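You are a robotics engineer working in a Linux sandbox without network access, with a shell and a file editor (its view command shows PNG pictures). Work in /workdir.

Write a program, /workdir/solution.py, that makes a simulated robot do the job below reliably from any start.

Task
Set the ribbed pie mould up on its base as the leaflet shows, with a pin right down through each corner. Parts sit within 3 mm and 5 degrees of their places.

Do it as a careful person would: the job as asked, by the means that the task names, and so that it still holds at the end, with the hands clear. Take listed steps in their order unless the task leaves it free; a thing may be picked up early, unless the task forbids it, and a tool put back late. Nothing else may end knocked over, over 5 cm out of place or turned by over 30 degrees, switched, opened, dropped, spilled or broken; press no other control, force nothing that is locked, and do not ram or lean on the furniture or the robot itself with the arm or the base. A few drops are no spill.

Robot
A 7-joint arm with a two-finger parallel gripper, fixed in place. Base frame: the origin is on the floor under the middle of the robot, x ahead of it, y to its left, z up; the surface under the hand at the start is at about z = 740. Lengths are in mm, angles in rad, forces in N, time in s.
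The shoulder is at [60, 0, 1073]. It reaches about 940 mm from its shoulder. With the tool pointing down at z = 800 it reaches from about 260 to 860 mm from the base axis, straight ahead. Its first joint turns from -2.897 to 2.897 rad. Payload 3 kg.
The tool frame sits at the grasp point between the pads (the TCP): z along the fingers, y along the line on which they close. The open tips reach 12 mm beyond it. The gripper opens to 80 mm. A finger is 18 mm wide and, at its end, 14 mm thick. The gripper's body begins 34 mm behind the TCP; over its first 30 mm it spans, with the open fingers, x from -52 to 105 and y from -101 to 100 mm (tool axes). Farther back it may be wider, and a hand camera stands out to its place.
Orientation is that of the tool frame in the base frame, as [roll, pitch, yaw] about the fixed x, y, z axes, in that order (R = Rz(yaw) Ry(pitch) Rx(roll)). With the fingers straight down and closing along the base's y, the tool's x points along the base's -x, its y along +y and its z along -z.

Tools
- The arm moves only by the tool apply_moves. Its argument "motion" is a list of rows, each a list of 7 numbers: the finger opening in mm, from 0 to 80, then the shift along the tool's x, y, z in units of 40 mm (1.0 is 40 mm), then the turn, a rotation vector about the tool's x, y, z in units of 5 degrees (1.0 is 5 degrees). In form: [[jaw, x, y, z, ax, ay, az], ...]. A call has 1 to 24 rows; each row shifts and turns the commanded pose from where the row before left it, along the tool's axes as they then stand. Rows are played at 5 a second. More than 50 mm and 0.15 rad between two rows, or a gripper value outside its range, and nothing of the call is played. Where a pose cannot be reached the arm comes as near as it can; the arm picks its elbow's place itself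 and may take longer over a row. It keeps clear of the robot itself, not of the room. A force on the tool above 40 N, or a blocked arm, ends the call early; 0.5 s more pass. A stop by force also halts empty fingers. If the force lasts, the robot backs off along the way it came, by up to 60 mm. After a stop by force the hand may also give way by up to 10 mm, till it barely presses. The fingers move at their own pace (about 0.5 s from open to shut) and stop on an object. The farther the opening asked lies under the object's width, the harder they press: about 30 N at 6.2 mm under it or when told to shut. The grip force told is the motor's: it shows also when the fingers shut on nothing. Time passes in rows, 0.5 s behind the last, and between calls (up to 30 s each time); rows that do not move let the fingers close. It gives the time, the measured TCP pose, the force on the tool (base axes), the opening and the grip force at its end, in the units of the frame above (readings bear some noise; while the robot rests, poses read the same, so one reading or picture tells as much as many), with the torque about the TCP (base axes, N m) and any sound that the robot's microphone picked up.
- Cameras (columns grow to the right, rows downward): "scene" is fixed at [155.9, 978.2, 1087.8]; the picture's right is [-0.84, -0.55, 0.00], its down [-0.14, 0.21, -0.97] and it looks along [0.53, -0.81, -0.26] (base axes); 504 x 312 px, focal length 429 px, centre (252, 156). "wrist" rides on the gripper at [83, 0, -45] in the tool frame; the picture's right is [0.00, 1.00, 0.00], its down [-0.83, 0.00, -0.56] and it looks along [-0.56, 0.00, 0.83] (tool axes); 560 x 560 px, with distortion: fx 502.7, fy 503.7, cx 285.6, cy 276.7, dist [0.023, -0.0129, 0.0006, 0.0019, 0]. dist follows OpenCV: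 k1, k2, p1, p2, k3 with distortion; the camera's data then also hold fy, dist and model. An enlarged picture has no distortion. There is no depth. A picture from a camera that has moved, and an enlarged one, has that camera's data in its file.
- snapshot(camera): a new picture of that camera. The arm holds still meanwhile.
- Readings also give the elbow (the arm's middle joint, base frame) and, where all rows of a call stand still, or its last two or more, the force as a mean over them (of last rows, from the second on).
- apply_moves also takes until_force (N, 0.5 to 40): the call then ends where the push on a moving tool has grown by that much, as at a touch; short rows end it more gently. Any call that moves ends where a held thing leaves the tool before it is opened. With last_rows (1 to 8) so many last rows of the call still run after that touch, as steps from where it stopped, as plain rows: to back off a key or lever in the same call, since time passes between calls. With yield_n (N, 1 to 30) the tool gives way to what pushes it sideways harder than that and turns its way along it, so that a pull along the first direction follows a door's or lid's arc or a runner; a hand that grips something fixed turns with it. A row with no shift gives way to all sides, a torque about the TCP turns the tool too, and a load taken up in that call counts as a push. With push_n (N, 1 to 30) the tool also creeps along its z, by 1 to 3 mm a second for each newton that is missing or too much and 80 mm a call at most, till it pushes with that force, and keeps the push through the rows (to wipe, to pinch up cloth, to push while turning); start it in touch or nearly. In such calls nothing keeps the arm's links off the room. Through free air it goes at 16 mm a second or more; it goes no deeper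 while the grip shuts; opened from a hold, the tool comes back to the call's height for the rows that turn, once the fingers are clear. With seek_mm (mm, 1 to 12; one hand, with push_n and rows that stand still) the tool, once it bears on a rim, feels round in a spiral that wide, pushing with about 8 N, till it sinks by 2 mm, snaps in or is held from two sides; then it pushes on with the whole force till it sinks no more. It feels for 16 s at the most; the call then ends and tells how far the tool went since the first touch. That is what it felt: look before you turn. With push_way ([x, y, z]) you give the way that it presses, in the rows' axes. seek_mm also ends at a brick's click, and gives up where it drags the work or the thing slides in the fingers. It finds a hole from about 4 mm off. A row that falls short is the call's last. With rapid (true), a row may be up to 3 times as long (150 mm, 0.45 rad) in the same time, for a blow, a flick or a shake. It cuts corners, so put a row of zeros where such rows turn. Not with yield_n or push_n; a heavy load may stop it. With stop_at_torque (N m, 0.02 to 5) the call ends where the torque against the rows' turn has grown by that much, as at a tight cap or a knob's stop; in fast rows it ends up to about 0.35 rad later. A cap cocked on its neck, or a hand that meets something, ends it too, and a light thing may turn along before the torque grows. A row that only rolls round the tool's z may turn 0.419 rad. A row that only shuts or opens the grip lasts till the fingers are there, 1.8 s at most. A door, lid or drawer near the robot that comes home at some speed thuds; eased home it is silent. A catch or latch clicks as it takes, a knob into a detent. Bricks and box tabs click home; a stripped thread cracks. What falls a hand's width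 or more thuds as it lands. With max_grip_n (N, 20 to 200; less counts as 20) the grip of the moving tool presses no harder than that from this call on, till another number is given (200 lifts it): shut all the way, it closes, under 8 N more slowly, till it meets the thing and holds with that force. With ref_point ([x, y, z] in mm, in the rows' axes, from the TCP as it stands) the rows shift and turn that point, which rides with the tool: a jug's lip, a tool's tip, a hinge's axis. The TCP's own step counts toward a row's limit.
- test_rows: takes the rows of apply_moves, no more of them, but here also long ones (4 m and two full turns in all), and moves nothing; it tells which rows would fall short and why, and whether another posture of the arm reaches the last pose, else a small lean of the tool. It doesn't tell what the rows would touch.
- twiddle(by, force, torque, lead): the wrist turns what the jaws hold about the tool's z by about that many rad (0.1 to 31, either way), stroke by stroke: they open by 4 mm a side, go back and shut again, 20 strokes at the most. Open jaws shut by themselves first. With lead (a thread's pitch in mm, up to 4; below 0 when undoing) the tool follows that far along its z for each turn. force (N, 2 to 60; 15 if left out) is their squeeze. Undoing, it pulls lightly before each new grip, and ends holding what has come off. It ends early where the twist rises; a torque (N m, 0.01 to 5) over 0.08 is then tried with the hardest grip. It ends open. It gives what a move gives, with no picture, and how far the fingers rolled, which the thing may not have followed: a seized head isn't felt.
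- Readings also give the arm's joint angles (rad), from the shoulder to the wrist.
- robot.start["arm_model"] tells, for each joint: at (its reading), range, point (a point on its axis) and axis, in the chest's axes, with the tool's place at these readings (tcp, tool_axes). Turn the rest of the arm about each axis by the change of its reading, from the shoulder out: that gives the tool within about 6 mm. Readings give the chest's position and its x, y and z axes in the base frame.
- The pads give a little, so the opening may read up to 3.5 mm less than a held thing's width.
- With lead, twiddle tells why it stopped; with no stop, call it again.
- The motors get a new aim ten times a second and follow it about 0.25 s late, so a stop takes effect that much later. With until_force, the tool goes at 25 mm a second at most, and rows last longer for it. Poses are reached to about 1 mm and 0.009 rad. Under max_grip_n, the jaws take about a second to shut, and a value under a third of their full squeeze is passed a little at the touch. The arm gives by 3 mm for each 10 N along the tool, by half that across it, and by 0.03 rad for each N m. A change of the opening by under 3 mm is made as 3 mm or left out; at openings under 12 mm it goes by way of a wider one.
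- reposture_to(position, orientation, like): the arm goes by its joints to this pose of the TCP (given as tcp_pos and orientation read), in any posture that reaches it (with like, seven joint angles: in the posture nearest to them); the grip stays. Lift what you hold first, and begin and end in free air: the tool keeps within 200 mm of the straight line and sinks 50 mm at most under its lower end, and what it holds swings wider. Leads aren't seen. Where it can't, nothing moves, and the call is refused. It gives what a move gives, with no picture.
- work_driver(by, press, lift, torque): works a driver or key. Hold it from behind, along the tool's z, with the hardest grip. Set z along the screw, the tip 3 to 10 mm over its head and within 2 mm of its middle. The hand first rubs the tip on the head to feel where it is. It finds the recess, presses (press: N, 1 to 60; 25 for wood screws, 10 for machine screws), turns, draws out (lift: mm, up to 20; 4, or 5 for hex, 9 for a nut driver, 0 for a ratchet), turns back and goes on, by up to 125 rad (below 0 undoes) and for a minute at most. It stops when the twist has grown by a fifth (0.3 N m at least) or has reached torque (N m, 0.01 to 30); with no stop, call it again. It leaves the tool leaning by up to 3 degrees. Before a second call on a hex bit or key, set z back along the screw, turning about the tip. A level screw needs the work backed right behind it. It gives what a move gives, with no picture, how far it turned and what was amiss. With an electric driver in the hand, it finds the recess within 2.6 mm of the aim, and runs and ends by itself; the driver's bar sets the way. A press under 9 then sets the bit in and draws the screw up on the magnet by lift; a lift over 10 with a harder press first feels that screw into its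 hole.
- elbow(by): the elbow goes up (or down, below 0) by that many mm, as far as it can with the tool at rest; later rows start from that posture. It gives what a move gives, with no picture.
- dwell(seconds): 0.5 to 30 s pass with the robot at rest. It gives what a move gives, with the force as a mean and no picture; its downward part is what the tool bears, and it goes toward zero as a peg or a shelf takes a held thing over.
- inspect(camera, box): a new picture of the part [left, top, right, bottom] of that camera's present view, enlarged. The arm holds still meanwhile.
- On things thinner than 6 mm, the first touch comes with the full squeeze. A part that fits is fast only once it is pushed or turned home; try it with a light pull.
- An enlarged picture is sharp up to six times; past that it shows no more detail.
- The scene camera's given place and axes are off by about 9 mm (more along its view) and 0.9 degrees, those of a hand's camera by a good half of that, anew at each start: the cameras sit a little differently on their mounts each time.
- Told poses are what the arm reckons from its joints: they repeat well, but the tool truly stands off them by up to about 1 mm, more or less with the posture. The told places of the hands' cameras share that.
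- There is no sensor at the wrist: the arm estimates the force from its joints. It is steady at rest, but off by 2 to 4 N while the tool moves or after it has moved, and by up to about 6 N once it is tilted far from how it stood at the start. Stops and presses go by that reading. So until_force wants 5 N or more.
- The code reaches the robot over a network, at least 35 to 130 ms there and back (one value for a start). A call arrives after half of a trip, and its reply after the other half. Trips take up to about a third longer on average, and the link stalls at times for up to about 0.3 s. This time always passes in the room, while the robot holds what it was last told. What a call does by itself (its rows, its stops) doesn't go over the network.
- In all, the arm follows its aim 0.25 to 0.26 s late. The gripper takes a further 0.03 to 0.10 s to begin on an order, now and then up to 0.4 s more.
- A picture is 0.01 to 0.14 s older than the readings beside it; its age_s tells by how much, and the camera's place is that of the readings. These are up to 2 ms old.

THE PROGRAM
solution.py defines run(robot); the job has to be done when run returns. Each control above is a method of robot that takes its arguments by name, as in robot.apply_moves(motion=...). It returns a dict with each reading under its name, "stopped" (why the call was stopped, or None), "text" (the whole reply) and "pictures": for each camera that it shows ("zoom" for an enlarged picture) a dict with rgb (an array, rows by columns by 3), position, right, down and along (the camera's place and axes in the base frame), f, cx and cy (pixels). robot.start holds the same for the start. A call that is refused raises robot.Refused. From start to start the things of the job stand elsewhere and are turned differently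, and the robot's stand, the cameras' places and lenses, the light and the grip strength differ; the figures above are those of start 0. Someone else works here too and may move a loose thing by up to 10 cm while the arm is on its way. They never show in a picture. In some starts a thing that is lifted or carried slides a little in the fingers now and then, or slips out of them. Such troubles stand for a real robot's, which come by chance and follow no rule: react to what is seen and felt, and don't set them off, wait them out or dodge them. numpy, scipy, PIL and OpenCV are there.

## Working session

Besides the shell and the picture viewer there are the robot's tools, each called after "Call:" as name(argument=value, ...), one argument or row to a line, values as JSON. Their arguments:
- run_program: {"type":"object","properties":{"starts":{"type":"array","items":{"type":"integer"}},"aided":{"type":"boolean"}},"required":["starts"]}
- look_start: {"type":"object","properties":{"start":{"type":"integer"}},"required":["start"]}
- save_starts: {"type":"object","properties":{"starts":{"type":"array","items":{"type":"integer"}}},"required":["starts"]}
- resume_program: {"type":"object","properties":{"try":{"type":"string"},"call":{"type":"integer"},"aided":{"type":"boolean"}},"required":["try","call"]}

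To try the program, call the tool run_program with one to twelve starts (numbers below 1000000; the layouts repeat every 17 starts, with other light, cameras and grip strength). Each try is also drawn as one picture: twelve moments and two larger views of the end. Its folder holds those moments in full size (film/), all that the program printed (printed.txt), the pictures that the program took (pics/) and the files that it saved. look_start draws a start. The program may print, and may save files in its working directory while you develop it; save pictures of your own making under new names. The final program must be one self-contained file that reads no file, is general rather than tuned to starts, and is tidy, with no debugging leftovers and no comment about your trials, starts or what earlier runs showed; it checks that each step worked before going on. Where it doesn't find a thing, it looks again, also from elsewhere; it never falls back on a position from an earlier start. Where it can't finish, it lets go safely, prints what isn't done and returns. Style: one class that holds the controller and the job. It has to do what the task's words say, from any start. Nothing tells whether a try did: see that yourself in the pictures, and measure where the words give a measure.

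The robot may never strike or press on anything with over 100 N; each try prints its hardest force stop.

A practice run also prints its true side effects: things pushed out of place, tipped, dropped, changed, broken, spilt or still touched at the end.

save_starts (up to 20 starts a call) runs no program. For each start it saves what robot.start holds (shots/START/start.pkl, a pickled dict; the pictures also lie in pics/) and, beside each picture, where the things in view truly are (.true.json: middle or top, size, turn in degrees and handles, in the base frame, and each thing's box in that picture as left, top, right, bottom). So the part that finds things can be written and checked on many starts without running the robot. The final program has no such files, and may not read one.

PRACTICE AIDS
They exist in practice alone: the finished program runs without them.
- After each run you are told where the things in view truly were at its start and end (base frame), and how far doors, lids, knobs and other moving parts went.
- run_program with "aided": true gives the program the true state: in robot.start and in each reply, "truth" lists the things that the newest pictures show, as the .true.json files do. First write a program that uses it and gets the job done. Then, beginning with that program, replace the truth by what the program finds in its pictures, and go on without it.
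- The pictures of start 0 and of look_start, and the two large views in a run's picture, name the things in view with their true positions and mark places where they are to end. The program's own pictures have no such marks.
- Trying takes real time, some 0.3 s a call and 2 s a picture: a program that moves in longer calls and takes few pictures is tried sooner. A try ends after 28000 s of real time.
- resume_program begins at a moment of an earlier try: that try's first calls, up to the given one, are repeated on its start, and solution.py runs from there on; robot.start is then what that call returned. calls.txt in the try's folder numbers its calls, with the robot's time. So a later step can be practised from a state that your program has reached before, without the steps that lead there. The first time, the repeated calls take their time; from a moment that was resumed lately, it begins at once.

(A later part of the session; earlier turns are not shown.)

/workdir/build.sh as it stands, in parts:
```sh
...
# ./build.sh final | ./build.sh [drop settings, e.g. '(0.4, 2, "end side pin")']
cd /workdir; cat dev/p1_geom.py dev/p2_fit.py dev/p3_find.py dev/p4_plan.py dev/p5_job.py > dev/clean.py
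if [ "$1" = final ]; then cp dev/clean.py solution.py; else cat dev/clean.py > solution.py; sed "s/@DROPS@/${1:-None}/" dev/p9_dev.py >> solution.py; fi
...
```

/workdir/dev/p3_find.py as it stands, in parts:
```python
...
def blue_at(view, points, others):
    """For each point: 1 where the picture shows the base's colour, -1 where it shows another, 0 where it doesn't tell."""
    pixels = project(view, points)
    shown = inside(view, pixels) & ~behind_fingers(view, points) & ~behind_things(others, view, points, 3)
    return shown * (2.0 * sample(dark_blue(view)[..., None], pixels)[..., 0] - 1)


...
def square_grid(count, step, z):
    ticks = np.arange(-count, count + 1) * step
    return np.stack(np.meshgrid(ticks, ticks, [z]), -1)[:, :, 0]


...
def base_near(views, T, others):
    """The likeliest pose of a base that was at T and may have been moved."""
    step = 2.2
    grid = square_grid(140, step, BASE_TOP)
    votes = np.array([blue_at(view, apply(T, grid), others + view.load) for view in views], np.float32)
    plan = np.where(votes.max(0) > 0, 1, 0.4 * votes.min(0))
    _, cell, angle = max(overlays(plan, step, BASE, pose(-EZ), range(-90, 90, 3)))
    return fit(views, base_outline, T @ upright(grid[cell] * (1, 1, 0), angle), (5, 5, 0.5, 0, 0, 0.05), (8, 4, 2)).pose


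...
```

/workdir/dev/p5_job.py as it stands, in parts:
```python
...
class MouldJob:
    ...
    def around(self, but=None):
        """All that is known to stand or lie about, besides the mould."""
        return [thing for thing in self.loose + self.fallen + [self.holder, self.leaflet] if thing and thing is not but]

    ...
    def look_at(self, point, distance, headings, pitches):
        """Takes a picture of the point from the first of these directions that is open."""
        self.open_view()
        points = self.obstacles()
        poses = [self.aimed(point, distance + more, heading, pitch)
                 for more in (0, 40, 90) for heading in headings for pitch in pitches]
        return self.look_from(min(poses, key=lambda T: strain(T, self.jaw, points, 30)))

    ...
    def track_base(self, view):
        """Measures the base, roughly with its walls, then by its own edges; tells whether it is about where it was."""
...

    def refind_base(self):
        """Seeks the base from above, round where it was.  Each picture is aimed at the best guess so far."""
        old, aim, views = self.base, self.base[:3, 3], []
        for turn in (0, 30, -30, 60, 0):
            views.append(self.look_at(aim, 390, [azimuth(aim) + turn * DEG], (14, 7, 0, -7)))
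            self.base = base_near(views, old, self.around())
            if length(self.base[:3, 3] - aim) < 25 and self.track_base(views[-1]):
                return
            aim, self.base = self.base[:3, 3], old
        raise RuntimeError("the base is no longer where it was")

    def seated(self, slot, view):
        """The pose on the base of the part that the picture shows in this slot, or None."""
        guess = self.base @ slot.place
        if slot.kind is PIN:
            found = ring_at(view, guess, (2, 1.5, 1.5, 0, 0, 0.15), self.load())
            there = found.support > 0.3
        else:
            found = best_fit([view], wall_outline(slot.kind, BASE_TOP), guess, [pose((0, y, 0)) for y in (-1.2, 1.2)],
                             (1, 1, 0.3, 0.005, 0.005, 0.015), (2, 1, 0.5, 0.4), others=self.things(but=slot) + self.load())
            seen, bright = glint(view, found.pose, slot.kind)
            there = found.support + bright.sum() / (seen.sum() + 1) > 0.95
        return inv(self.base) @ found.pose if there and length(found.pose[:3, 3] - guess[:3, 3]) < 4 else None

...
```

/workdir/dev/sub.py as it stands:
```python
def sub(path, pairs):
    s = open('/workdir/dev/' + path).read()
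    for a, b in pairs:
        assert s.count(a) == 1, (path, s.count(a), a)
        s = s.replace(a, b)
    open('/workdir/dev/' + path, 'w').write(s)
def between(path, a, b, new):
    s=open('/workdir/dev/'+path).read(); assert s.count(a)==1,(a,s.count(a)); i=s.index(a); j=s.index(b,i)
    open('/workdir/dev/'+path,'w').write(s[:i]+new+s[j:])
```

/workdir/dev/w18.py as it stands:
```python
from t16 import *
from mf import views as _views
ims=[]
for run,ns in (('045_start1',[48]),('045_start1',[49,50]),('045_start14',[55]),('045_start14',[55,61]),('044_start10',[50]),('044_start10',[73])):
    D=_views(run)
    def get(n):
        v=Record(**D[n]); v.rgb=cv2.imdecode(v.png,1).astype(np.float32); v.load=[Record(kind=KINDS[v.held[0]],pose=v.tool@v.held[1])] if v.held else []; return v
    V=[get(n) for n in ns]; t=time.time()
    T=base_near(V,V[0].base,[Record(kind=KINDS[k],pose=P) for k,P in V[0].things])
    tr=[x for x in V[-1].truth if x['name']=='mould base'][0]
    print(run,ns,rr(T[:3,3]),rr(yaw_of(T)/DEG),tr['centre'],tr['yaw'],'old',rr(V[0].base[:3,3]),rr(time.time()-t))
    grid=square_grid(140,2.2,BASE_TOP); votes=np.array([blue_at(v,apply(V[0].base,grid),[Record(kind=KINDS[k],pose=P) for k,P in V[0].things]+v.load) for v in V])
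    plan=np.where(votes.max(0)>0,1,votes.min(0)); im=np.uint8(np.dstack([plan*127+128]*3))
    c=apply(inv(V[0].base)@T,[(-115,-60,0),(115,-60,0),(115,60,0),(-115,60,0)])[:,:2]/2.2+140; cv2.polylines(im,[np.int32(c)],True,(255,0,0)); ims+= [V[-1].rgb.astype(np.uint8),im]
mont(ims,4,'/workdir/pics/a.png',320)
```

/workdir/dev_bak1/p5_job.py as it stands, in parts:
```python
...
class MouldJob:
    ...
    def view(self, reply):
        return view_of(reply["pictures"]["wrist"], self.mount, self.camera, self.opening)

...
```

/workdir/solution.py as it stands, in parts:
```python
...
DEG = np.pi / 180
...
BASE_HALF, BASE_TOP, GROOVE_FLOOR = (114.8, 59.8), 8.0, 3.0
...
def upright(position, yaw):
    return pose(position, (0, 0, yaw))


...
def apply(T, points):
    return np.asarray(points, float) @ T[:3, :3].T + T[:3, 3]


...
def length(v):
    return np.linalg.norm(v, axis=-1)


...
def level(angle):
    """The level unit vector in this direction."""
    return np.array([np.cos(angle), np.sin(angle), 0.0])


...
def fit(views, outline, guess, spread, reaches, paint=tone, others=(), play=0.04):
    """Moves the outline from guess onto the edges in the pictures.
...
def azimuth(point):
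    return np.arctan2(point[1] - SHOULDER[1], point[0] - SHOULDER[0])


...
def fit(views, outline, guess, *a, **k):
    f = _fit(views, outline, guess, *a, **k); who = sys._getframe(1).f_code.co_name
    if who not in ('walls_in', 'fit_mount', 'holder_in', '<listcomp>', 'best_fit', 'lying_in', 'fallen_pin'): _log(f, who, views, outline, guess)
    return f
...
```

View /workdir/pics/a.png

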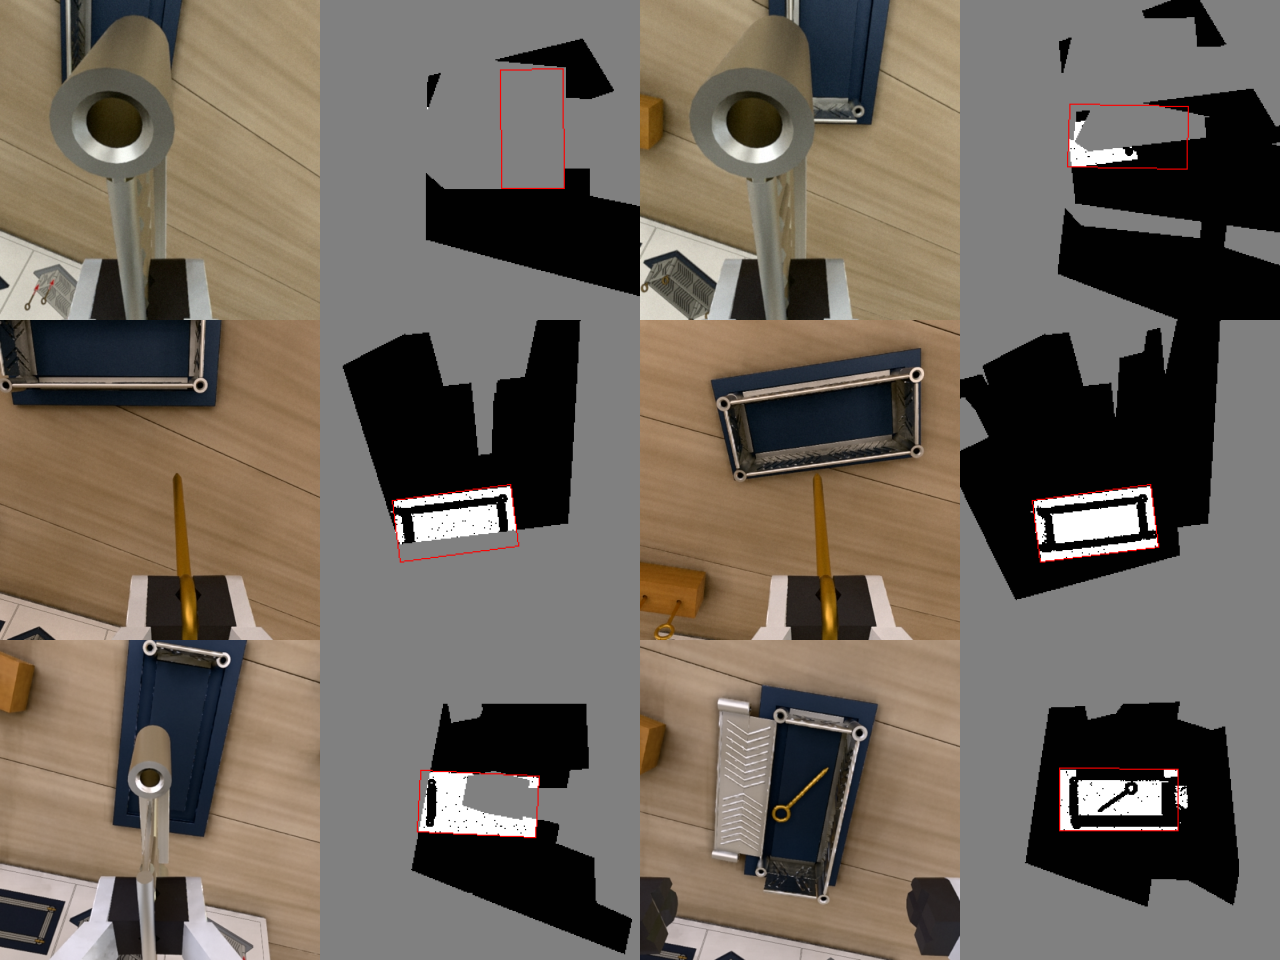

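```bash
cd /workdir && python - <<'E'
exec(open('/workdir/dev/sub.py').read())
sub('p3_find.py',[("""    votes = np.array([blue_at(view, apply(T, grid), others + view.load) for view in views], np.float32)
    plan = np.where(votes.max(0) > 0, 1, 0.4 * votes.min(0))
""","""    votes = np.array([blue_at(view, apply(T, grid), others + view.load) for view in views])
    plan = np.float32(np.where(votes.max(0) > 0, 1, 0.15 * (votes.min(0) == 0)))
"""),("grid = square_grid(140, step, BASE_TOP)","grid = square_grid(120, step, BASE_TOP)"),
("""    return fit(views, base_outline, T @ upright(grid[cell] * (1, 1, 0), angle), (5, 5, 0.5, 0, 0, 0.05), (8, 4, 2)).pose
""","""    return fit(views, base_outline, T @ upright(grid[cell] * (1, 1, 0), angle), (5, 5, 0.5, 0, 0, 0.05), (8, 4, 2)).pose
""")])
between('p5_job.py','    def refind_base(self):','    def seated','''    def refind_base(self):
        """Seeks the base round where it was, by rows of pictures that are aimed at the best guess so far."""
        old, aim, views = self.base, self.base[:3, 3], []
        for turn in (0, 30, -30, 0):
            heading = azimuth(aim) + turn * DEG
            views += [self.look_at(aim + aside * level(heading + np.pi / 2), 390, [heading], (14, 7, 0, -7))
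                      for aside in (-130, 0, 130)]
            self.base = base_near(views, old, self.around())
            if length(self.base[:3, 3] - aim) < 30 and sum(self.track_base(view) for view in views[-3:]) > 1:
                return
            aim, self.base = self.base[:3, 3], old
        raise RuntimeError("the base is no longer where it was")

''')
E
sed -i 's/square_grid(140/square_grid(120/; s#/2.2+140#/2.2+120#' dev/w18.py; (cd dev && python w18.py); ./build.sh && python dev/names.py && cat dev/x12.py >> solution.py
```

```text
045_start1 [48] [430.48, 489.85, 739.49] 31.93 [619.0, 313.0, 744.0] -155.0 old [667.28, 397.14, 739.5] 0.36
045_start1 [49, 50] [708.37, 367.24, 739.51] 31.37 [619.0, 313.0, 744.0] -155.0 old [667.28, 397.14, 739.5] 0.47
045_start14 [55] [534.48, 155.33, 739.28] 113.83 [535.0, 156.0, 744.0] -66.0 old [583.06, 238.78, 739.16] 0.29
045_start14 [55, 61] [534.4, 155.02, 739.25] 113.87 [535.0, 156.0, 744.0] -66.0 old [583.06, 238.78, 739.16] 0.41
044_start10 [50] [694.29, 187.17, 738.43] 7.62 [695.0, 188.0, 744.0] -172.0 old [697.27, 178.36, 738.35] 0.37
044_start10 [73] [694.19, 187.22, 738.62] 7.6 [695.0, 188.0, 744.0] -172.0 old [695.08, 186.89, 739.09] 0.31
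2254 solution.py
undefined []
unused ['_', '__init__']
self undefined set() unused {'run', '__init__'}
long lines []
```

Call:
run_program(
  starts=[1,5,14,3,7,12],
  aided=true,
)

```text
start 1: the program ran to its end; ended at 494 s after 302 calls; force stops 0; side effects: none; picture: runs/046_start1/film.png
truly, at the start (base frame, mm): mould base middle [619.0, 313.0, 744.0], turned -155.0 degrees; mould end middle [695.0, 57.0, 771.0], turned -92.0 degrees; mould side middle [533.0, 570.0, 771.0], turned -88.0 degrees; mould end middle [556.0, 115.0, 771.0], turned -51.0 degrees; mould side middle [677.0, 538.0, 771.0], turned -85.0 degrees; brass ring pin middle [810.0, 168.0, 790.0], turned -77.0 degrees; brass ring pin middle [821.0, 124.0, 790.0], turned -77.0 degrees; brass ring pin middle [830.0, 80.0, 790.0], turned -77.0 degrees; brass ring pin middle [841.0, 36.0, 790.0], turned -77.0 degrees
truly, at the end (base frame, mm): mould base middle [619.0, 313.0, 744.0], turned -155.0 degrees; mould end middle [537.0, 276.0, 774.0], turned -65.0 degrees; mould side middle [634.0, 281.0, 774.0], turned -155.0 degrees; mould end middle [700.0, 352.0, 774.0], turned 114.0 degrees; mould side middle [604.0, 346.0, 774.0], turned -155.0 degrees; brass ring pin middle [716.0, 318.0, 787.0], turned -155.0 degrees; brass ring pin middle [552.0, 243.0, 787.0], turned 25.0 degrees; brass ring pin middle [522.0, 308.0, 787.0], turned 25.0 degrees; brass ring pin middle [686.0, 384.0, 787.0], turned -155.0 degrees; pin holder middle [825.0, 102.0, 758.0], turned -77.0 degrees; leaflet middle [1056.0, 293.0, 873.0], turned -89.0 degrees
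Setback: the end is not where it was.
Setback: the pin is out of reach.
The mould is set up.
SCORE 8/8 worst [1.1, 1.0, 2.0]
dev drops 0

start 5: the program ran to its end; ended at 496 s after 316 calls; force stops 0; side effects: none; picture: runs/046_start5/film.png
truly, at the start (base frame, mm): mould base middle [542.0, 292.0, 744.0], turned 134.0 degrees; mould end middle [502.0, 79.0, 771.0], turned -98.0 degrees; mould side middle [557.0, 590.0, 771.0], turned -105.0 degrees; mould end middle [647.0, 69.0, 771.0], turned -86.0 degrees; mould side middle [645.0, 601.0, 771.0], turned -84.0 degrees; brass ring pin middle [779.0, 129.0, 790.0], turned -117.0 degrees; brass ring pin middle [759.0, 89.0, 790.0], turned -117.0 degrees; brass ring pin middle [738.0, 49.0, 790.0], turned -117.0 degrees; brass ring pin middle [718.0, 9.0, 790.0], turned -117.0 degrees; pin holder middle [747.0, 69.0, 758.0], turned -117.0 degrees
truly, at the end (base frame, mm): mould base middle [542.0, 292.0, 744.0], turned 134.0 degrees; mould end middle [605.0, 227.0, 774.0], turned -137.0 degrees; mould side middle [569.0, 316.0, 774.0], turned -47.0 degrees; mould end middle [481.0, 357.0, 774.0], turned -137.0 degrees; mould side middle [517.0, 267.0, 774.0], turned -47.0 degrees; brass ring pin middle [455.0, 332.0, 787.0], turned 134.0 degrees; brass ring pin middle [507.0, 382.0, 787.0], turned -47.0 degrees; brass ring pin middle [631.0, 250.0, 787.0], turned 134.0 degrees; brass ring pin middle [578.0, 201.0, 787.0], turned 133.0 degrees; pin holder middle [747.0, 69.0, 758.0], turned -117.0 degrees
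Setback: the end is not where it was.
Setback: the pin is not where it was.
The mould is set up.
SCORE 8/8 worst [2.3, 1.0, 2.0]
dev drops 0

start 14: the program ran to its end; ended at 624 s after 370 calls; force stops 0; side effects: none; picture: runs/046_start14/film.png
truly, at the start (base frame, mm): mould base middle [535.0, 156.0, 744.0], turned -66.0 degrees; mould end middle [563.0, -85.0, 771.0], turned -78.0 degrees; mould side middle [535.0, 413.0, 771.0], turned -69.0 degrees; mould end middle [695.0, 46.0, 771.0], turned -93.0 degrees; mould side middle [714.0, 396.0, 771.0], turned -62.0 degrees; brass ring pin middle [815.0, 43.0, 790.0], turned -85.0 degrees; brass ring pin middle [820.0, -2.0, 790.0], turned -85.0 degrees; brass ring pin middle [824.0, -47.0, 790.0], turned -85.0 degrees; brass ring pin middle [829.0, -91.0, 790.0], turned -85.0 degrees
truly, at the end (base frame, mm): mould base middle [535.0, 156.0, 744.0], turned -66.0 degrees; mould end middle [498.0, 237.0, 774.0], turned -157.0 degrees; mould side middle [502.0, 142.0, 774.0], turned -66.0 degrees; mould end middle [572.0, 73.0, 774.0], turned 23.0 degrees; mould side middle [568.0, 170.0, 774.0], turned 114.0 degrees; brass ring pin middle [465.0, 224.0, 787.0], turned -66.0 degrees; brass ring pin middle [538.0, 59.0, 787.0], turned -66.0 degrees; brass ring pin middle [604.0, 88.0, 787.0], turned -66.0 degrees; brass ring pin middle [531.0, 252.0, 787.0], turned -67.0 degrees; pin holder middle [821.0, -25.0, 758.0], turned -85.0 degrees
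Setback: the end is not where it was.
Setback: the end slipped out of the fingers.
Setback: the pin is not where it was.
The mould is set up.
SCORE 8/8 worst [1.3, 1.0, 2.0]
dev drops 0

start 3: the program ran to its end; ended at 461 s after 297 calls; force stops 0; side effects: none; picture: runs/046_start3/film.png
truly, at the start (base frame, mm): mould base middle [556.0, 213.0, 744.0], turned 155.0 degrees; mould end middle [524.0, 46.0, 771.0], turned -84.0 degrees; mould side middle [616.0, 490.0, 771.0], turned -96.0 degrees; mould end middle [471.0, -18.0, 771.0], turned -73.0 degrees; mould side middle [766.0, 329.0, 771.0], turned -70.0 degrees; brass ring pin middle [676.0, 16.0, 790.0], turned -64.0 degrees; brass ring pin middle [696.0, -25.0, 790.0], turned -64.0 degrees; brass ring pin middle [715.0, -66.0, 790.0], turned -64.0 degrees; brass ring pin middle [735.0, -106.0, 790.0], turned -64.0 degrees
truly, at the end (base frame, mm): mould base middle [556.0, 213.0, 744.0], turned 155.0 degrees; mould end middle [638.0, 174.0, 774.0], turned -116.0 degrees; mould side middle [541.0, 180.0, 774.0], turned -25.0 degrees; mould end middle [475.0, 251.0, 774.0], turned -116.0 degrees; mould side middle [572.0, 245.0, 774.0], turned -25.0 degrees; brass ring pin middle [459.0, 220.0, 787.0], turned -25.0 degrees; brass ring pin middle [621.0, 142.0, 787.0], turned -25.0 degrees; brass ring pin middle [491.0, 284.0, 787.0], turned 154.0 degrees; brass ring pin middle [654.0, 207.0, 787.0], turned -25.0 degrees; pin holder middle [706.0, -46.0, 758.0], turned -65.0 degrees
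Setback: the end is not where it was.
Setback: the pin is not where it was.
The mould is set up.
SCORE 8/8 worst [1.6, 1.0, 2.0]
dev drops 0

start 7: the program ran to its end; ended at 504 s after 310 calls; force stops 0; side effects: none; picture: runs/046_start7/film.png
truly, at the start (base frame, mm): mould base middle [636.0, 259.0, 744.0], turned 58.0 degrees; mould end middle [465.0, 40.0, 771.0], turned -117.0 degrees; mould side middle [585.0, 528.0, 771.0], turned -105.0 degrees; mould end middle [628.0, 24.0, 771.0], turned -92.0 degrees; mould side middle [691.0, 543.0, 771.0], turned -113.0 degrees; brass ring pin middle [768.0, 62.0, 790.0], turned -94.0 degrees; brass ring pin middle [765.0, 17.0, 790.0], turned -94.0 degrees; brass ring pin middle [761.0, -28.0, 790.0], turned -94.0 degrees; brass ring pin middle [759.0, -72.0, 790.0], turned -94.0 degrees
truly, at the end (base frame, mm): mould base middle [636.0, 259.0, 744.0], turned 58.0 degrees; mould end middle [684.0, 335.0, 774.0], turned -32.0 degrees; mould side middle [667.0, 240.0, 774.0], turned -122.0 degrees; mould end middle [588.0, 183.0, 774.0], turned -32.0 degrees; mould side middle [605.0, 278.0, 774.0], turned -122.0 degrees; brass ring pin middle [558.0, 202.0, 787.0], turned -122.0 degrees; brass ring pin middle [654.0, 355.0, 787.0], turned -122.0 degrees; brass ring pin middle [619.0, 164.0, 787.0], turned -123.0 degrees; brass ring pin middle [715.0, 316.0, 787.0], turned -122.0 degrees; pin holder middle [763.0, -5.0, 758.0], turned -94.0 degrees; leaflet middle [985.0, 300.0, 873.0], turned -88.0 degrees
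Setback: the side is out of reach.
Setback: the side is not where it was.
The mould is set up.
SCORE 8/8 worst [1.0, 1.0, 1.0]
dev drops 0

start 12: the program ran to its end; ended at 909 s after 530 calls; force stops 1, the hardest at 40 N; side effects: none; picture: runs/046_start12/film.png
truly, at the start (base frame, mm): mould base middle [589.0, 232.0, 744.0], turned 163.0 degrees; mould end middle [453.0, 5.0, 771.0], turned -115.0 degrees; mould side middle [489.0, 438.0, 771.0], turned -64.0 degrees; mould end middle [578.0, -5.0, 771.0], turned -76.0 degrees; mould side middle [746.0, 411.0, 771.0], turned -91.0 degrees; brass ring pin middle [725.0, 20.0, 790.0], turned -92.0 degrees; brass ring pin middle [724.0, -25.0, 790.0], turned -92.0 degrees; brass ring pin middle [722.0, -70.0, 790.0], turned -92.0 degrees; brass ring pin middle [721.0, -115.0, 790.0], turned -92.0 degrees
truly, at the end (base frame, mm): mould base middle [589.0, 233.0, 744.0], turned 163.0 degrees; mould end middle [675.0, 206.0, 774.0], turned -106.0 degrees; mould side middle [599.0, 268.0, 774.0], turned -17.0 degrees; mould end middle [503.0, 260.0, 774.0], turned -107.0 degrees; mould side middle [578.0, 199.0, 774.0], turned -17.0 degrees; brass ring pin middle [685.0, 241.0, 787.0], turned -17.0 degrees; brass ring pin middle [664.0, 172.0, 787.0], turned -18.0 degrees; brass ring pin middle [492.0, 225.0, 787.0], turned 163.0 degrees; brass ring pin middle [514.0, 294.0, 787.0], turned 163.0 degrees; pin holder middle [723.0, -47.0, 758.0], turned -92.0 degrees; leaflet middle [904.0, 327.0, 873.0], turned -82.0 degrees
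Setback: the end slipped out of the fingers.
Setback: the end is not where it was.
Setback: the end slipped out of the fingers.
Setback: the pin is not where it was.
Setback: the pin slipped out of the fingers.
Setback: the pin slipped out of the fingers.
The mould is set up.
SCORE 8/8 worst [0.8, 1.0, 1.0]
dev drops 0
```

```bash
cd /workdir && for s in 1 5 14 3 7 12; do echo "== $s"; grep -n -E "DEV DROP|> refind_base|^! refind|STOP.*(force|40)" runs/046_start$s/trace.txt | grep -v "until\|touch" | cut -c1-220 | head -20; done; python dev/tr.py 046_start12 | cut -c1-260 | head -120
```

```text
== 1
85:  ** DEV DROP moved [12.0, 65.0, 0.0] -6.0
131:  ** DEV DROP moved [-61.0, -22.0, 0.0] 16.0
139:> refind_base
183:  #82 t126.5 glide<rise rows 14 [537.5, 275.2, 793.8] F [1.3, 1.1, 2.0] op 3.4 q [0.4, 0.5, 0.1, 2.2, -0.1, 0.4, -1.4] STOP stopped in row 10: the force on the tool changed by as much  
242:  #109 t169.0 glide<rise rows 14 [701.4, 351.1, 796.9] F [-0.8, -1.4, 0.1] op 3.4 q [0.2, 1.0, 0.4, 1.4, -0.4, 0.9, -1.3] STOP stopped in row 7: the force on the tool changed by as much a 
306:  #140 t231.0 glide<rise rows 14 [606.8, 268.1, 792.8] F [-0.3, -0.2, 1.2] op 3.4 q [0.7, 0.6, -0.2, 2.0, 0.3, 0.6, -0.1] STOP stopped in row 11: the force on the tool changed by as much  
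372:  #170 t276.9 glide<rise rows 14 [575.7, 332.9, 792.6] F [-2.4, -0.1, 4.1] op 3.4 q [0.8, 0.6, -0.3, 1.9, 0.3, 0.6, -0.0] STOP stopped in row 10: the force on the tool changed by as much  
402:  ** DEV DROP moved [90.0, -27.0, 0.0] 12.0
467:  #199 t328.9 glide<rise rows 14 [685.3, 384.5, 823.1] F [-0.3, -0.2, 0.8] op 4.5 q [0.5, 0.9, 0.0, 1.4, -0.0, 0.9, 0.1] STOP stopped in row 11: the force on the tool changed by as much  
537:  #224 t372.4 glide<rise rows 14 [522.6, 309.3, 822.5] F [-0.9, -0.8, 1.5] op 4.5 q [0.1, 0.5, 0.5, 2.2, -0.4, 0.5, -2.7] STOP stopped in row 12: the force on the tool changed by as much  
588:  ** DEV DROP moved [-24.0, -79.0, 0.0] -1.0
597:> refind_base
645:  #264 t436.9 glide<rise rows 15 [552.4, 243.5, 822.2] F [-1.4, -1.2, 1.5] op 4.5 q [0.2, 0.4, 0.3, 2.2, -0.2, 0.5, -3.0] STOP stopped in row 12: the force on the tool changed by as much  
729:  #296 t485.5 glide<rise rows 15 [715.3, 317.6, 821.4] F [-0.9, -1.1, 1.2] op 4.5 q [0.5, 0.9, -0.0, 1.4, 0.0, 0.9, -0.0] STOP stopped in row 13: the force on the tool changed by as much  
== 5
84:  ** DEV DROP moved [-35.0, 66.0, 0.0] 12.0
129:  ** DEV DROP moved [60.0, -44.0, 0.0] -6.0
137:> refind_base
185:  #86 t127.6 glide<rise rows 14 [603.3, 225.5, 792.9] F [-0.2, -0.2, 1.9] op 3.4 q [0.6, 0.6, -0.2, 2.1, 0.2, 0.5, -0.5] STOP stopped in row 11: the force on the tool changed by as much  
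247:  #116 t176.6 glide<rise rows 13 [487.7, 363.8, 791.0] F [1.1, 0.5, 1.0] op 3.4 q [0.3, 0.6, 0.4, 2.2, -0.4, 0.5, -2.9] STOP stopped in row 11: the force on the tool changed by as much  
311:  #146 t223.3 glide<rise rows 13 [589.6, 294.2, 793.0] F [-0.1, 0.3, 1.8] op 3.4 q [0.1, 0.7, 0.5, 2.0, -0.5, 0.6, -1.5] STOP stopped in row 10: the force on the tool changed by as much  
376:  #176 t270.8 glide<rise rows 14 [536.9, 244.9, 792.6] F [0.6, 0.2, 0.9] op 3.4 q [0.2, 0.5, 0.3, 2.2, -0.3, 0.4, -1.6] STOP stopped in row 13: the force on the tool changed by as much  
446:  #202 t315.7 glide<rise rows 14 [579.6, 200.8, 822.2] F [-0.3, -0.8, 2.7] op 4.3 q [0.3, 0.4, 0.0, 2.2, -0.0, 0.5, 1.2] STOP stopped in row 11: the force on the tool changed by as much  
477:  ** DEV DROP moved [49.0, -3.0, 0.0] 8.0
567:  #240 t378.0 glide<rise rows 15 [631.5, 251.0, 822.7] F [0.6, -0.2, 2.5] op 4.3 q [0.4, 0.6, -0.0, 1.9, 0.0, 0.6, 1.2] STOP stopped in row 13: the force on the tool changed by as much  
617:  ** DEV DROP moved [36.0, -40.0, 0.0] 7.0
626:> refind_base
674:  #279 t440.0 glide<rise rows 14 [507.1, 381.6, 822.5] F [-0.1, -1.1, 2.1] op 4.3 q [0.3, 0.5, 0.4, 2.1, -0.4, 0.6, -1.4] STOP stopped in row 12: the force on the tool changed by as much  
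752:  #308 t485.4 glide<rise rows 14 [455.5, 332.1, 822.8] F [-0.3, 0.0, 3.0] op 4.3 q [0.6, 0.4, 0.1, 2.3, -0.1, 0.5, 1.6] STOP stopped in row 11: the force on the tool changed by as much  
== 14
118:  #56 t86.5 glide<rise rows 14 [572.3, 73.4, 798.2] F [-0.6, 0.3, 0.3] op 3.4 q [-0.2, 0.4, 0.3, 2.3, -0.3, 0.4, -0.1] STOP stopped in row 5: the force on the tool changed by as much a 
138:  #67 t104.8 glide<rise rows 13 [572.6, 72.6, 797.6] F [0.3, -0.4, 1.0] op 3.4 q [-0.2, 0.5, 0.3, 2.3, -0.3, 0.5, -0.1] STOP stopped in row 4: the force on the tool changed by as much a 
158:  #78 t124.0 glide<rise rows 13 [572.7, 73.0, 797.2] F [-1.1, 1.1, 1.7] op 3.4 q [-0.2, 0.5, 0.3, 2.3, -0.3, 0.5, -0.1] STOP stopped in row 6: the force on the tool changed by as much a 
182:  ** DEV DROP moved [-74.0, -11.0, 0.0] -6.0
228:  ** DEV DROP moved [25.0, 18.0, 0.0] 2.0
243:> refind_base
339:  #166 t288.5 glide<rise rows 14 [498.8, 238.5, 793.3] F [-0.1, -0.2, 0.4] op 3.4 q [0.1, 0.4, 0.3, 2.4, -0.4, 0.4, -2.8] STOP stopped in row 9: the force on the tool changed by as much a 
404:  #199 t344.6 glide<rise rows 13 [579.5, 142.3, 792.3] F [-0.6, 0.9, 3.6] op 3.4 q [-0.1, 0.5, 0.3, 2.2, -0.4, 0.5, -1.5] STOP stopped in row 10: the force on the tool changed by as much  
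469:  #230 t393.6 glide<rise rows 13 [514.3, 113.3, 793.0] F [1.2, 1.6, 0.9] op 3.4 q [0.2, 0.4, 0.1, 2.5, -0.1, 0.3, -1.7] STOP stopped in row 10: the force on the tool changed by as much  
499:  ** DEV DROP moved [39.0, 76.0, 0.0] 10.0
585:  #265 t454.1 glide<rise rows 14 [531.3, 251.3, 822.2] F [0.9, 1.9, 0.2] op 4.4 q [0.2, 0.4, 0.3, 2.3, -0.3, 0.5, -1.3] STOP stopped in row 10: the force on the tool changed by as much  
635:  ** DEV DROP moved [-36.0, 2.0, 0.0] 19.0
644:> refind_base
695:  #309 t524.9 glide<rise rows 15 [605.0, 86.6, 822.2] F [-0.6, 1.4, 2.6] op 4.4 q [0.2, 0.4, 0.0, 2.2, -0.0, 0.5, -1.8] STOP stopped in row 12: the force on the tool changed by as much  
767:  #334 t566.1 glide<rise rows 14 [539.4, 58.5, 821.8] F [1.1, 3.2, 1.9] op 4.4 q [-0.1, 0.3, 0.2, 2.5, -0.2, 0.4, -1.7] STOP stopped in row 11: the force on the tool changed by as much  
844:  #363 t613.6 glide<rise rows 14 [464.4, 223.1, 821.7] F [0.7, 0.1, 1.1] op 4.4 q [-0.1, 0.3, 0.6, 2.5, -0.5, 0.4, -1.1] STOP stopped in row 10: the force on the tool changed by as much  
== 3
84:  ** DEV DROP moved [79.0, 17.0, 0.0] -20.0
131:  ** DEV DROP moved [-27.0, 17.0, 0.0] 6.0
139:> refind_base
185:  #85 t127.5 glide<rise rows 14 [638.4, 175.2, 793.2] F [-1.1, -0.3, 0.9] op 3.5 q [0.5, 0.6, -0.2, 2.0, 0.2, 0.6, -1.0] STOP stopped in row 10: the force on the tool changed by as much  
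240:  #109 t164.8 glide<rise rows 13 [475.5, 252.3, 792.7] F [0.0, 0.3, -0.2] op 3.5 q [0.7, 0.4, -0.1, 2.4, 0.1, 0.3, -0.6] STOP stopped in row 11: the force on the tool changed by as much  
299:  #134 t204.6 glide<rise rows 14 [599.8, 233.6, 792.9] F [-0.7, 0.3, -0.6] op 3.5 q [0.2, 0.6, 0.2, 2.1, -0.2, 0.5, -2.2] STOP stopped in row 13: the force on the tool changed by as much  
364:  #163 t248.7 glide<rise rows 14 [567.5, 168.4, 792.4] F [0.0, 0.3, 1.4] op 3.5 q [-0.1, 0.5, 0.4, 2.2, -0.4, 0.4, -2.1] STOP stopped in row 10: the force on the tool changed by as much  
394:  ** DEV DROP moved [46.0, 55.0, 0.0] 17.0
477:  #197 t307.0 glide<rise rows 14 [654.0, 208.3, 823.0] F [-1.0, 0.7, 1.7] op 4.3 q [0.0, 0.6, 0.3, 1.9, -0.3, 0.7, -2.2] STOP stopped in row 12: the force on the tool changed by as much  
547:  #222 t348.8 glide<rise rows 14 [492.1, 284.6, 823.2] F [-0.2, 1.8, 1.0] op 4.3 q [0.4, 0.4, 0.2, 2.3, -0.1, 0.5, 1.1] STOP stopped in row 11: the force on the tool changed by as much  
622:  #250 t391.2 glide<rise rows 14 [621.8, 143.5, 822.2] F [-0.3, 1.2, 0.4] op 4.3 q [0.0, 0.5, 0.2, 2.1, -0.2, 0.5, -2.3] STOP stopped in row 12: the force on the tool changed by as much  
677:  ** DEV DROP moved [23.0, 36.0, 0.0] -6.0
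686:> refind_base
733:  #291 t452.6 glide<rise rows 14 [459.2, 220.9, 821.8] F [-1.1, 0.5, 0.2] op 4.3 q [0.5, 0.2, 0.0, 2.5, -0.0, 0.4, -2.2] STOP stopped in row 11: the force on the tool changed by as much  
== 7
121:  #58 t92.7 glide<rise rows 14 [588.5, 182.6, 793.0] F [-0.7, 0.5, 2.6] op 3.4 q [0.3, 0.5, 0.0, 2.2, -0.0, 0.5, -2.2] STOP stopped in row 10: the force on the tool changed by as much  
160:  ** DEV DROP moved [32.0, 40.0, 0.0] -18.0
168:> refind_base
211:  #96 t155.7 glide<rise rows 13 [683.8, 336.0, 793.2] F [0.4, 0.7, 1.2] op 3.4 q [0.6, 0.9, -0.2, 1.5, 0.2, 0.8, -2.2] STOP stopped in row 11: the force on the tool changed by as much  
254:  ** DEV DROP moved [19.0, 20.0, 0.0] 1.0
262:> refind_base
300:  #136 t218.2 glide<rise rows 13 [651.9, 214.6, 793.3] F [0.9, -1.3, 1.8] op 3.4 q [0.2, 0.7, 0.2, 1.9, -0.2, 0.6, -0.5] STOP stopped in row 11: the force on the tool changed by as much  
327:  ** DEV DROP moved [67.0, 62.0, 0.0] -6.0
438:  #197 t321.0 glide<rise rows 14 [591.0, 253.4, 797.1] F [0.9, -0.2, 0.7] op 3.4 q [0.5, 0.5, -0.0, 2.1, 0.2, 0.4, -0.7] STOP stopped in row 7: the force on the tool changed by as much a 
512:  #227 t373.8 glide<rise rows 13 [715.2, 317.1, 822.0] F [0.6, 0.3, 3.5] op 4.6 q [0.5, 0.9, -0.1, 1.4, 0.1, 0.9, -0.6] STOP stopped in row 11: the force on the tool changed by as much  
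582:  #252 t413.4 glide<rise rows 14 [619.5, 162.6, 823.0] F [1.2, 0.4, 1.3] op 4.6 q [0.4, 0.5, -0.1, 2.1, 0.1, 0.6, -0.8] STOP stopped in row 12: the force on the tool changed by as much  
653:  #276 t452.2 glide<rise rows 14 [653.4, 354.4, 822.9] F [2.2, -0.6, 2.0] op 4.6 q [0.6, 0.8, -0.0, 1.6, 0.0, 0.8, -0.5] STOP stopped in row 13: the force on the tool changed by as much  
729:  #304 t494.8 glide<rise rows 14 [557.0, 201.7, 822.1] F [-0.6, 0.2, 3.0] op 4.6 q [0.2, 0.4, 0.2, 2.3, -0.2, 0.5, -0.5] STOP stopped in row 12: the force on the tool changed by as much  
== 12
99:  ** DEV DROP moved [1.0, 56.0, 0.0] 8.0
107:> refind_base
151:  #69 t99.4 glide<rise rows 13 [675.5, 205.5, 794.3] F [-0.7, 0.7, 0.3] op 3.4 q [0.3, 0.7, 0.0, 1.8, -0.0, 0.6, -0.9] STOP stopped in row 11: the force on the tool changed by as much  
241:  ** DEV DROP moved [56.0, -1.0, 0.0] -18.0
385:  #186 t303.1 glide<rise rows 13 [503.3, 258.8, 793.9] F [-0.9, 1.2, 0.3] op 3.4 q [0.5, 0.4, 0.0, 2.3, -0.0, 0.4, -0.7] STOP stopped in row 10: the force on the tool changed by as much  
424:  ** DEV DROP moved [-36.0, 31.0, 0.0] -2.0
432:> refind_base
481:  #229 t367.9 glide<rise rows 13 [627.8, 257.6, 792.5] F [-0.8, 0.8, 0.8] op 3.4 q [0.2, 0.7, 0.2, 1.9, -0.2, 0.6, -2.3] STOP stopped in row 12: the force on the tool changed by as much  
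542:  #254 t407.0 glide<rise rows 13 [606.8, 188.5, 794.1] F [-1.7, 0.0, 0.5] op 3.4 q [-0.0, 0.6, 0.3, 2.1, -0.3, 0.5, -2.3] STOP stopped in row 10: the force on the tool changed by as much  
572:  ** DEV DROP moved [13.0, -23.0, 0.0] 6.0
656:  #287 t463.2 glide<rise rows 16 [513.8, 294.4, 831.1] F [-0.9, 0.9, 0.2] op 3.4 q [0.4, 0.4, 0.2, 2.3, -0.1, 0.5, 1.0] STOP stopped in row 4: the force on the tool changed by as much a 
677:  #298 t481.0 glide<rise rows 13 [514.0, 294.0, 831.1] F [0.5, -0.2, 2.4] op 3.4 q [0.4, 0.4, 0.2, 2.3, -0.1, 0.5, 1.0] STOP stopped in row 11: the force on the tool changed by as much  
753:  #329 t530.7 glide<rise rows 14 [491.9, 224.7, 822.6] F [-0.3, 0.1, 0.6] op 4.3 q [0.3, 0.3, 0.2, 2.4, -0.1, 0.4, 0.9] STOP stopped in row 11: the force on the tool changed by as much  
825:  #354 t571.9 glide<rise rows 14 [685.6, 239.1, 822.9] F [-1.2, 0.2, 0.5] op 4.3 q [0.0, 0.7, 0.4, 1.7, -0.4, 0.8, -2.2] STOP stopped in row 13: the force on the tool changed by as much  
874:  #370 t596.3 jaws<lift rows 3 [724.5, 20.2, 826.5] F [-0.9, 0.4, 1.8] op 4.9 q [-0.1, 0.7, 0.2, 1.7, -0.2, 0.7, -1.4] STOP stopped in row 1: the force on the tool passed its limit at  
1096:  #459 t778.1 glide<rise rows 14 [664.6, 171.1, 823.7] F [-0.7, 0.4, 1.9] op 4.3 q [0.2, 0.6, 0.1, 1.9, -0.1, 0.6, -2.5] STOP stopped in row 12: the force on the tool changed by as much  
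1149:  #480 t817.4 glide<meet_edge rows 15 [549.4, 105.1, 754.3] F [-1.3, -1.2, 1.0] op 20.3 q [0.2, 0.5, -0.0, 2.3, -0.2, 0.4, -0.9] STOP stopped in row 8: the force on the tool changed by as much a 
1230:  #512 t877.6 glide<meet_edge rows 14 [548.8, 105.2, 753.9] F [-1.2, -0.3, 0.4] op 20.3 q [0.3, 0.5, -0.1, 2.3, -0.1, 0.4, -0.9] STOP stopped in row 9: the force on the tool changed by as much a 
1262:  #524 t902.8 glide<rise rows 14 [682.6, 243.0, 832.1] F [0.0, 0.9, 2.7] op 20.3 q [0.4, 0.6, -0.1, 1.9, -0.3, 0.4, -0.6] STOP stopped in row 11: the force on the tool changed by as much  
 calibrate@1 seek@55 survey@56 pick end@77 take@84 v21 ** DEV DROP moved [1.0, 56.0, 0.0] 8.0
 refind_base@107 check@159 pick end@167 take@174 v36 ! put_wall: the end slipped out of the fingers
 regroup@200 check@203 seek@212 measure_askew end@215 pick end@225 measure_askew end@230 v45 ** DEV DROP moved [56.0, -1.0, 0.0] -18.0
 take@244 v46 ! take: the end is not where it was
 regroup@250 check@253 seek@261 measure_askew end@264 pick end@274 measure_askew end@279 take@290 v58 ! take: the end slipped out of the fingers
 regroup@308 check@311 seek@319 measure_askew end@322 pick end@332 measure_askew end@337 take@348 check@393 pick side@402 take@409 v77 ** DEV DROP moved [-36.0, 31.0, 0.0] -2.0
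 refind_base@432 check@489 pick side@501 take@508 check@550 pick pin@564 v95 ** DEV DROP moved [13.0, -23.0, 0.0] 6.0
 take@575 v96 ! take: the pin is not where it was
 regroup@581 check@582 seek@600 pick pin@609 take@619 check@684 pick pin@700 take@710 check@760 pick pin@778 take@788 check@832 pick pin@852 take@862 v124 ! hover: the pin slipped out of the fingers
 regroup@882 check@883 <pin [762 107 742] -171 90> seek@905 {[pin [757 139 742]]} grip=None rake pin@934 take_out@935 take@940 <pin [727 99 742] -158 90> {[pin [715 128 742]]} grip=None rake pin@995 <pin [645 64 742] -109 90> {[pin [614 74 742]]} grip=None <pi
 regroup@1155 check@1158 <pin [549 137 742] -3 90> seek@1180 {[pin [547 104 742]]} stand_up@1208 take@1209 raise_pin@1228 swing_up@1229 <pin [552 148 794] -17 15> check@1269
```

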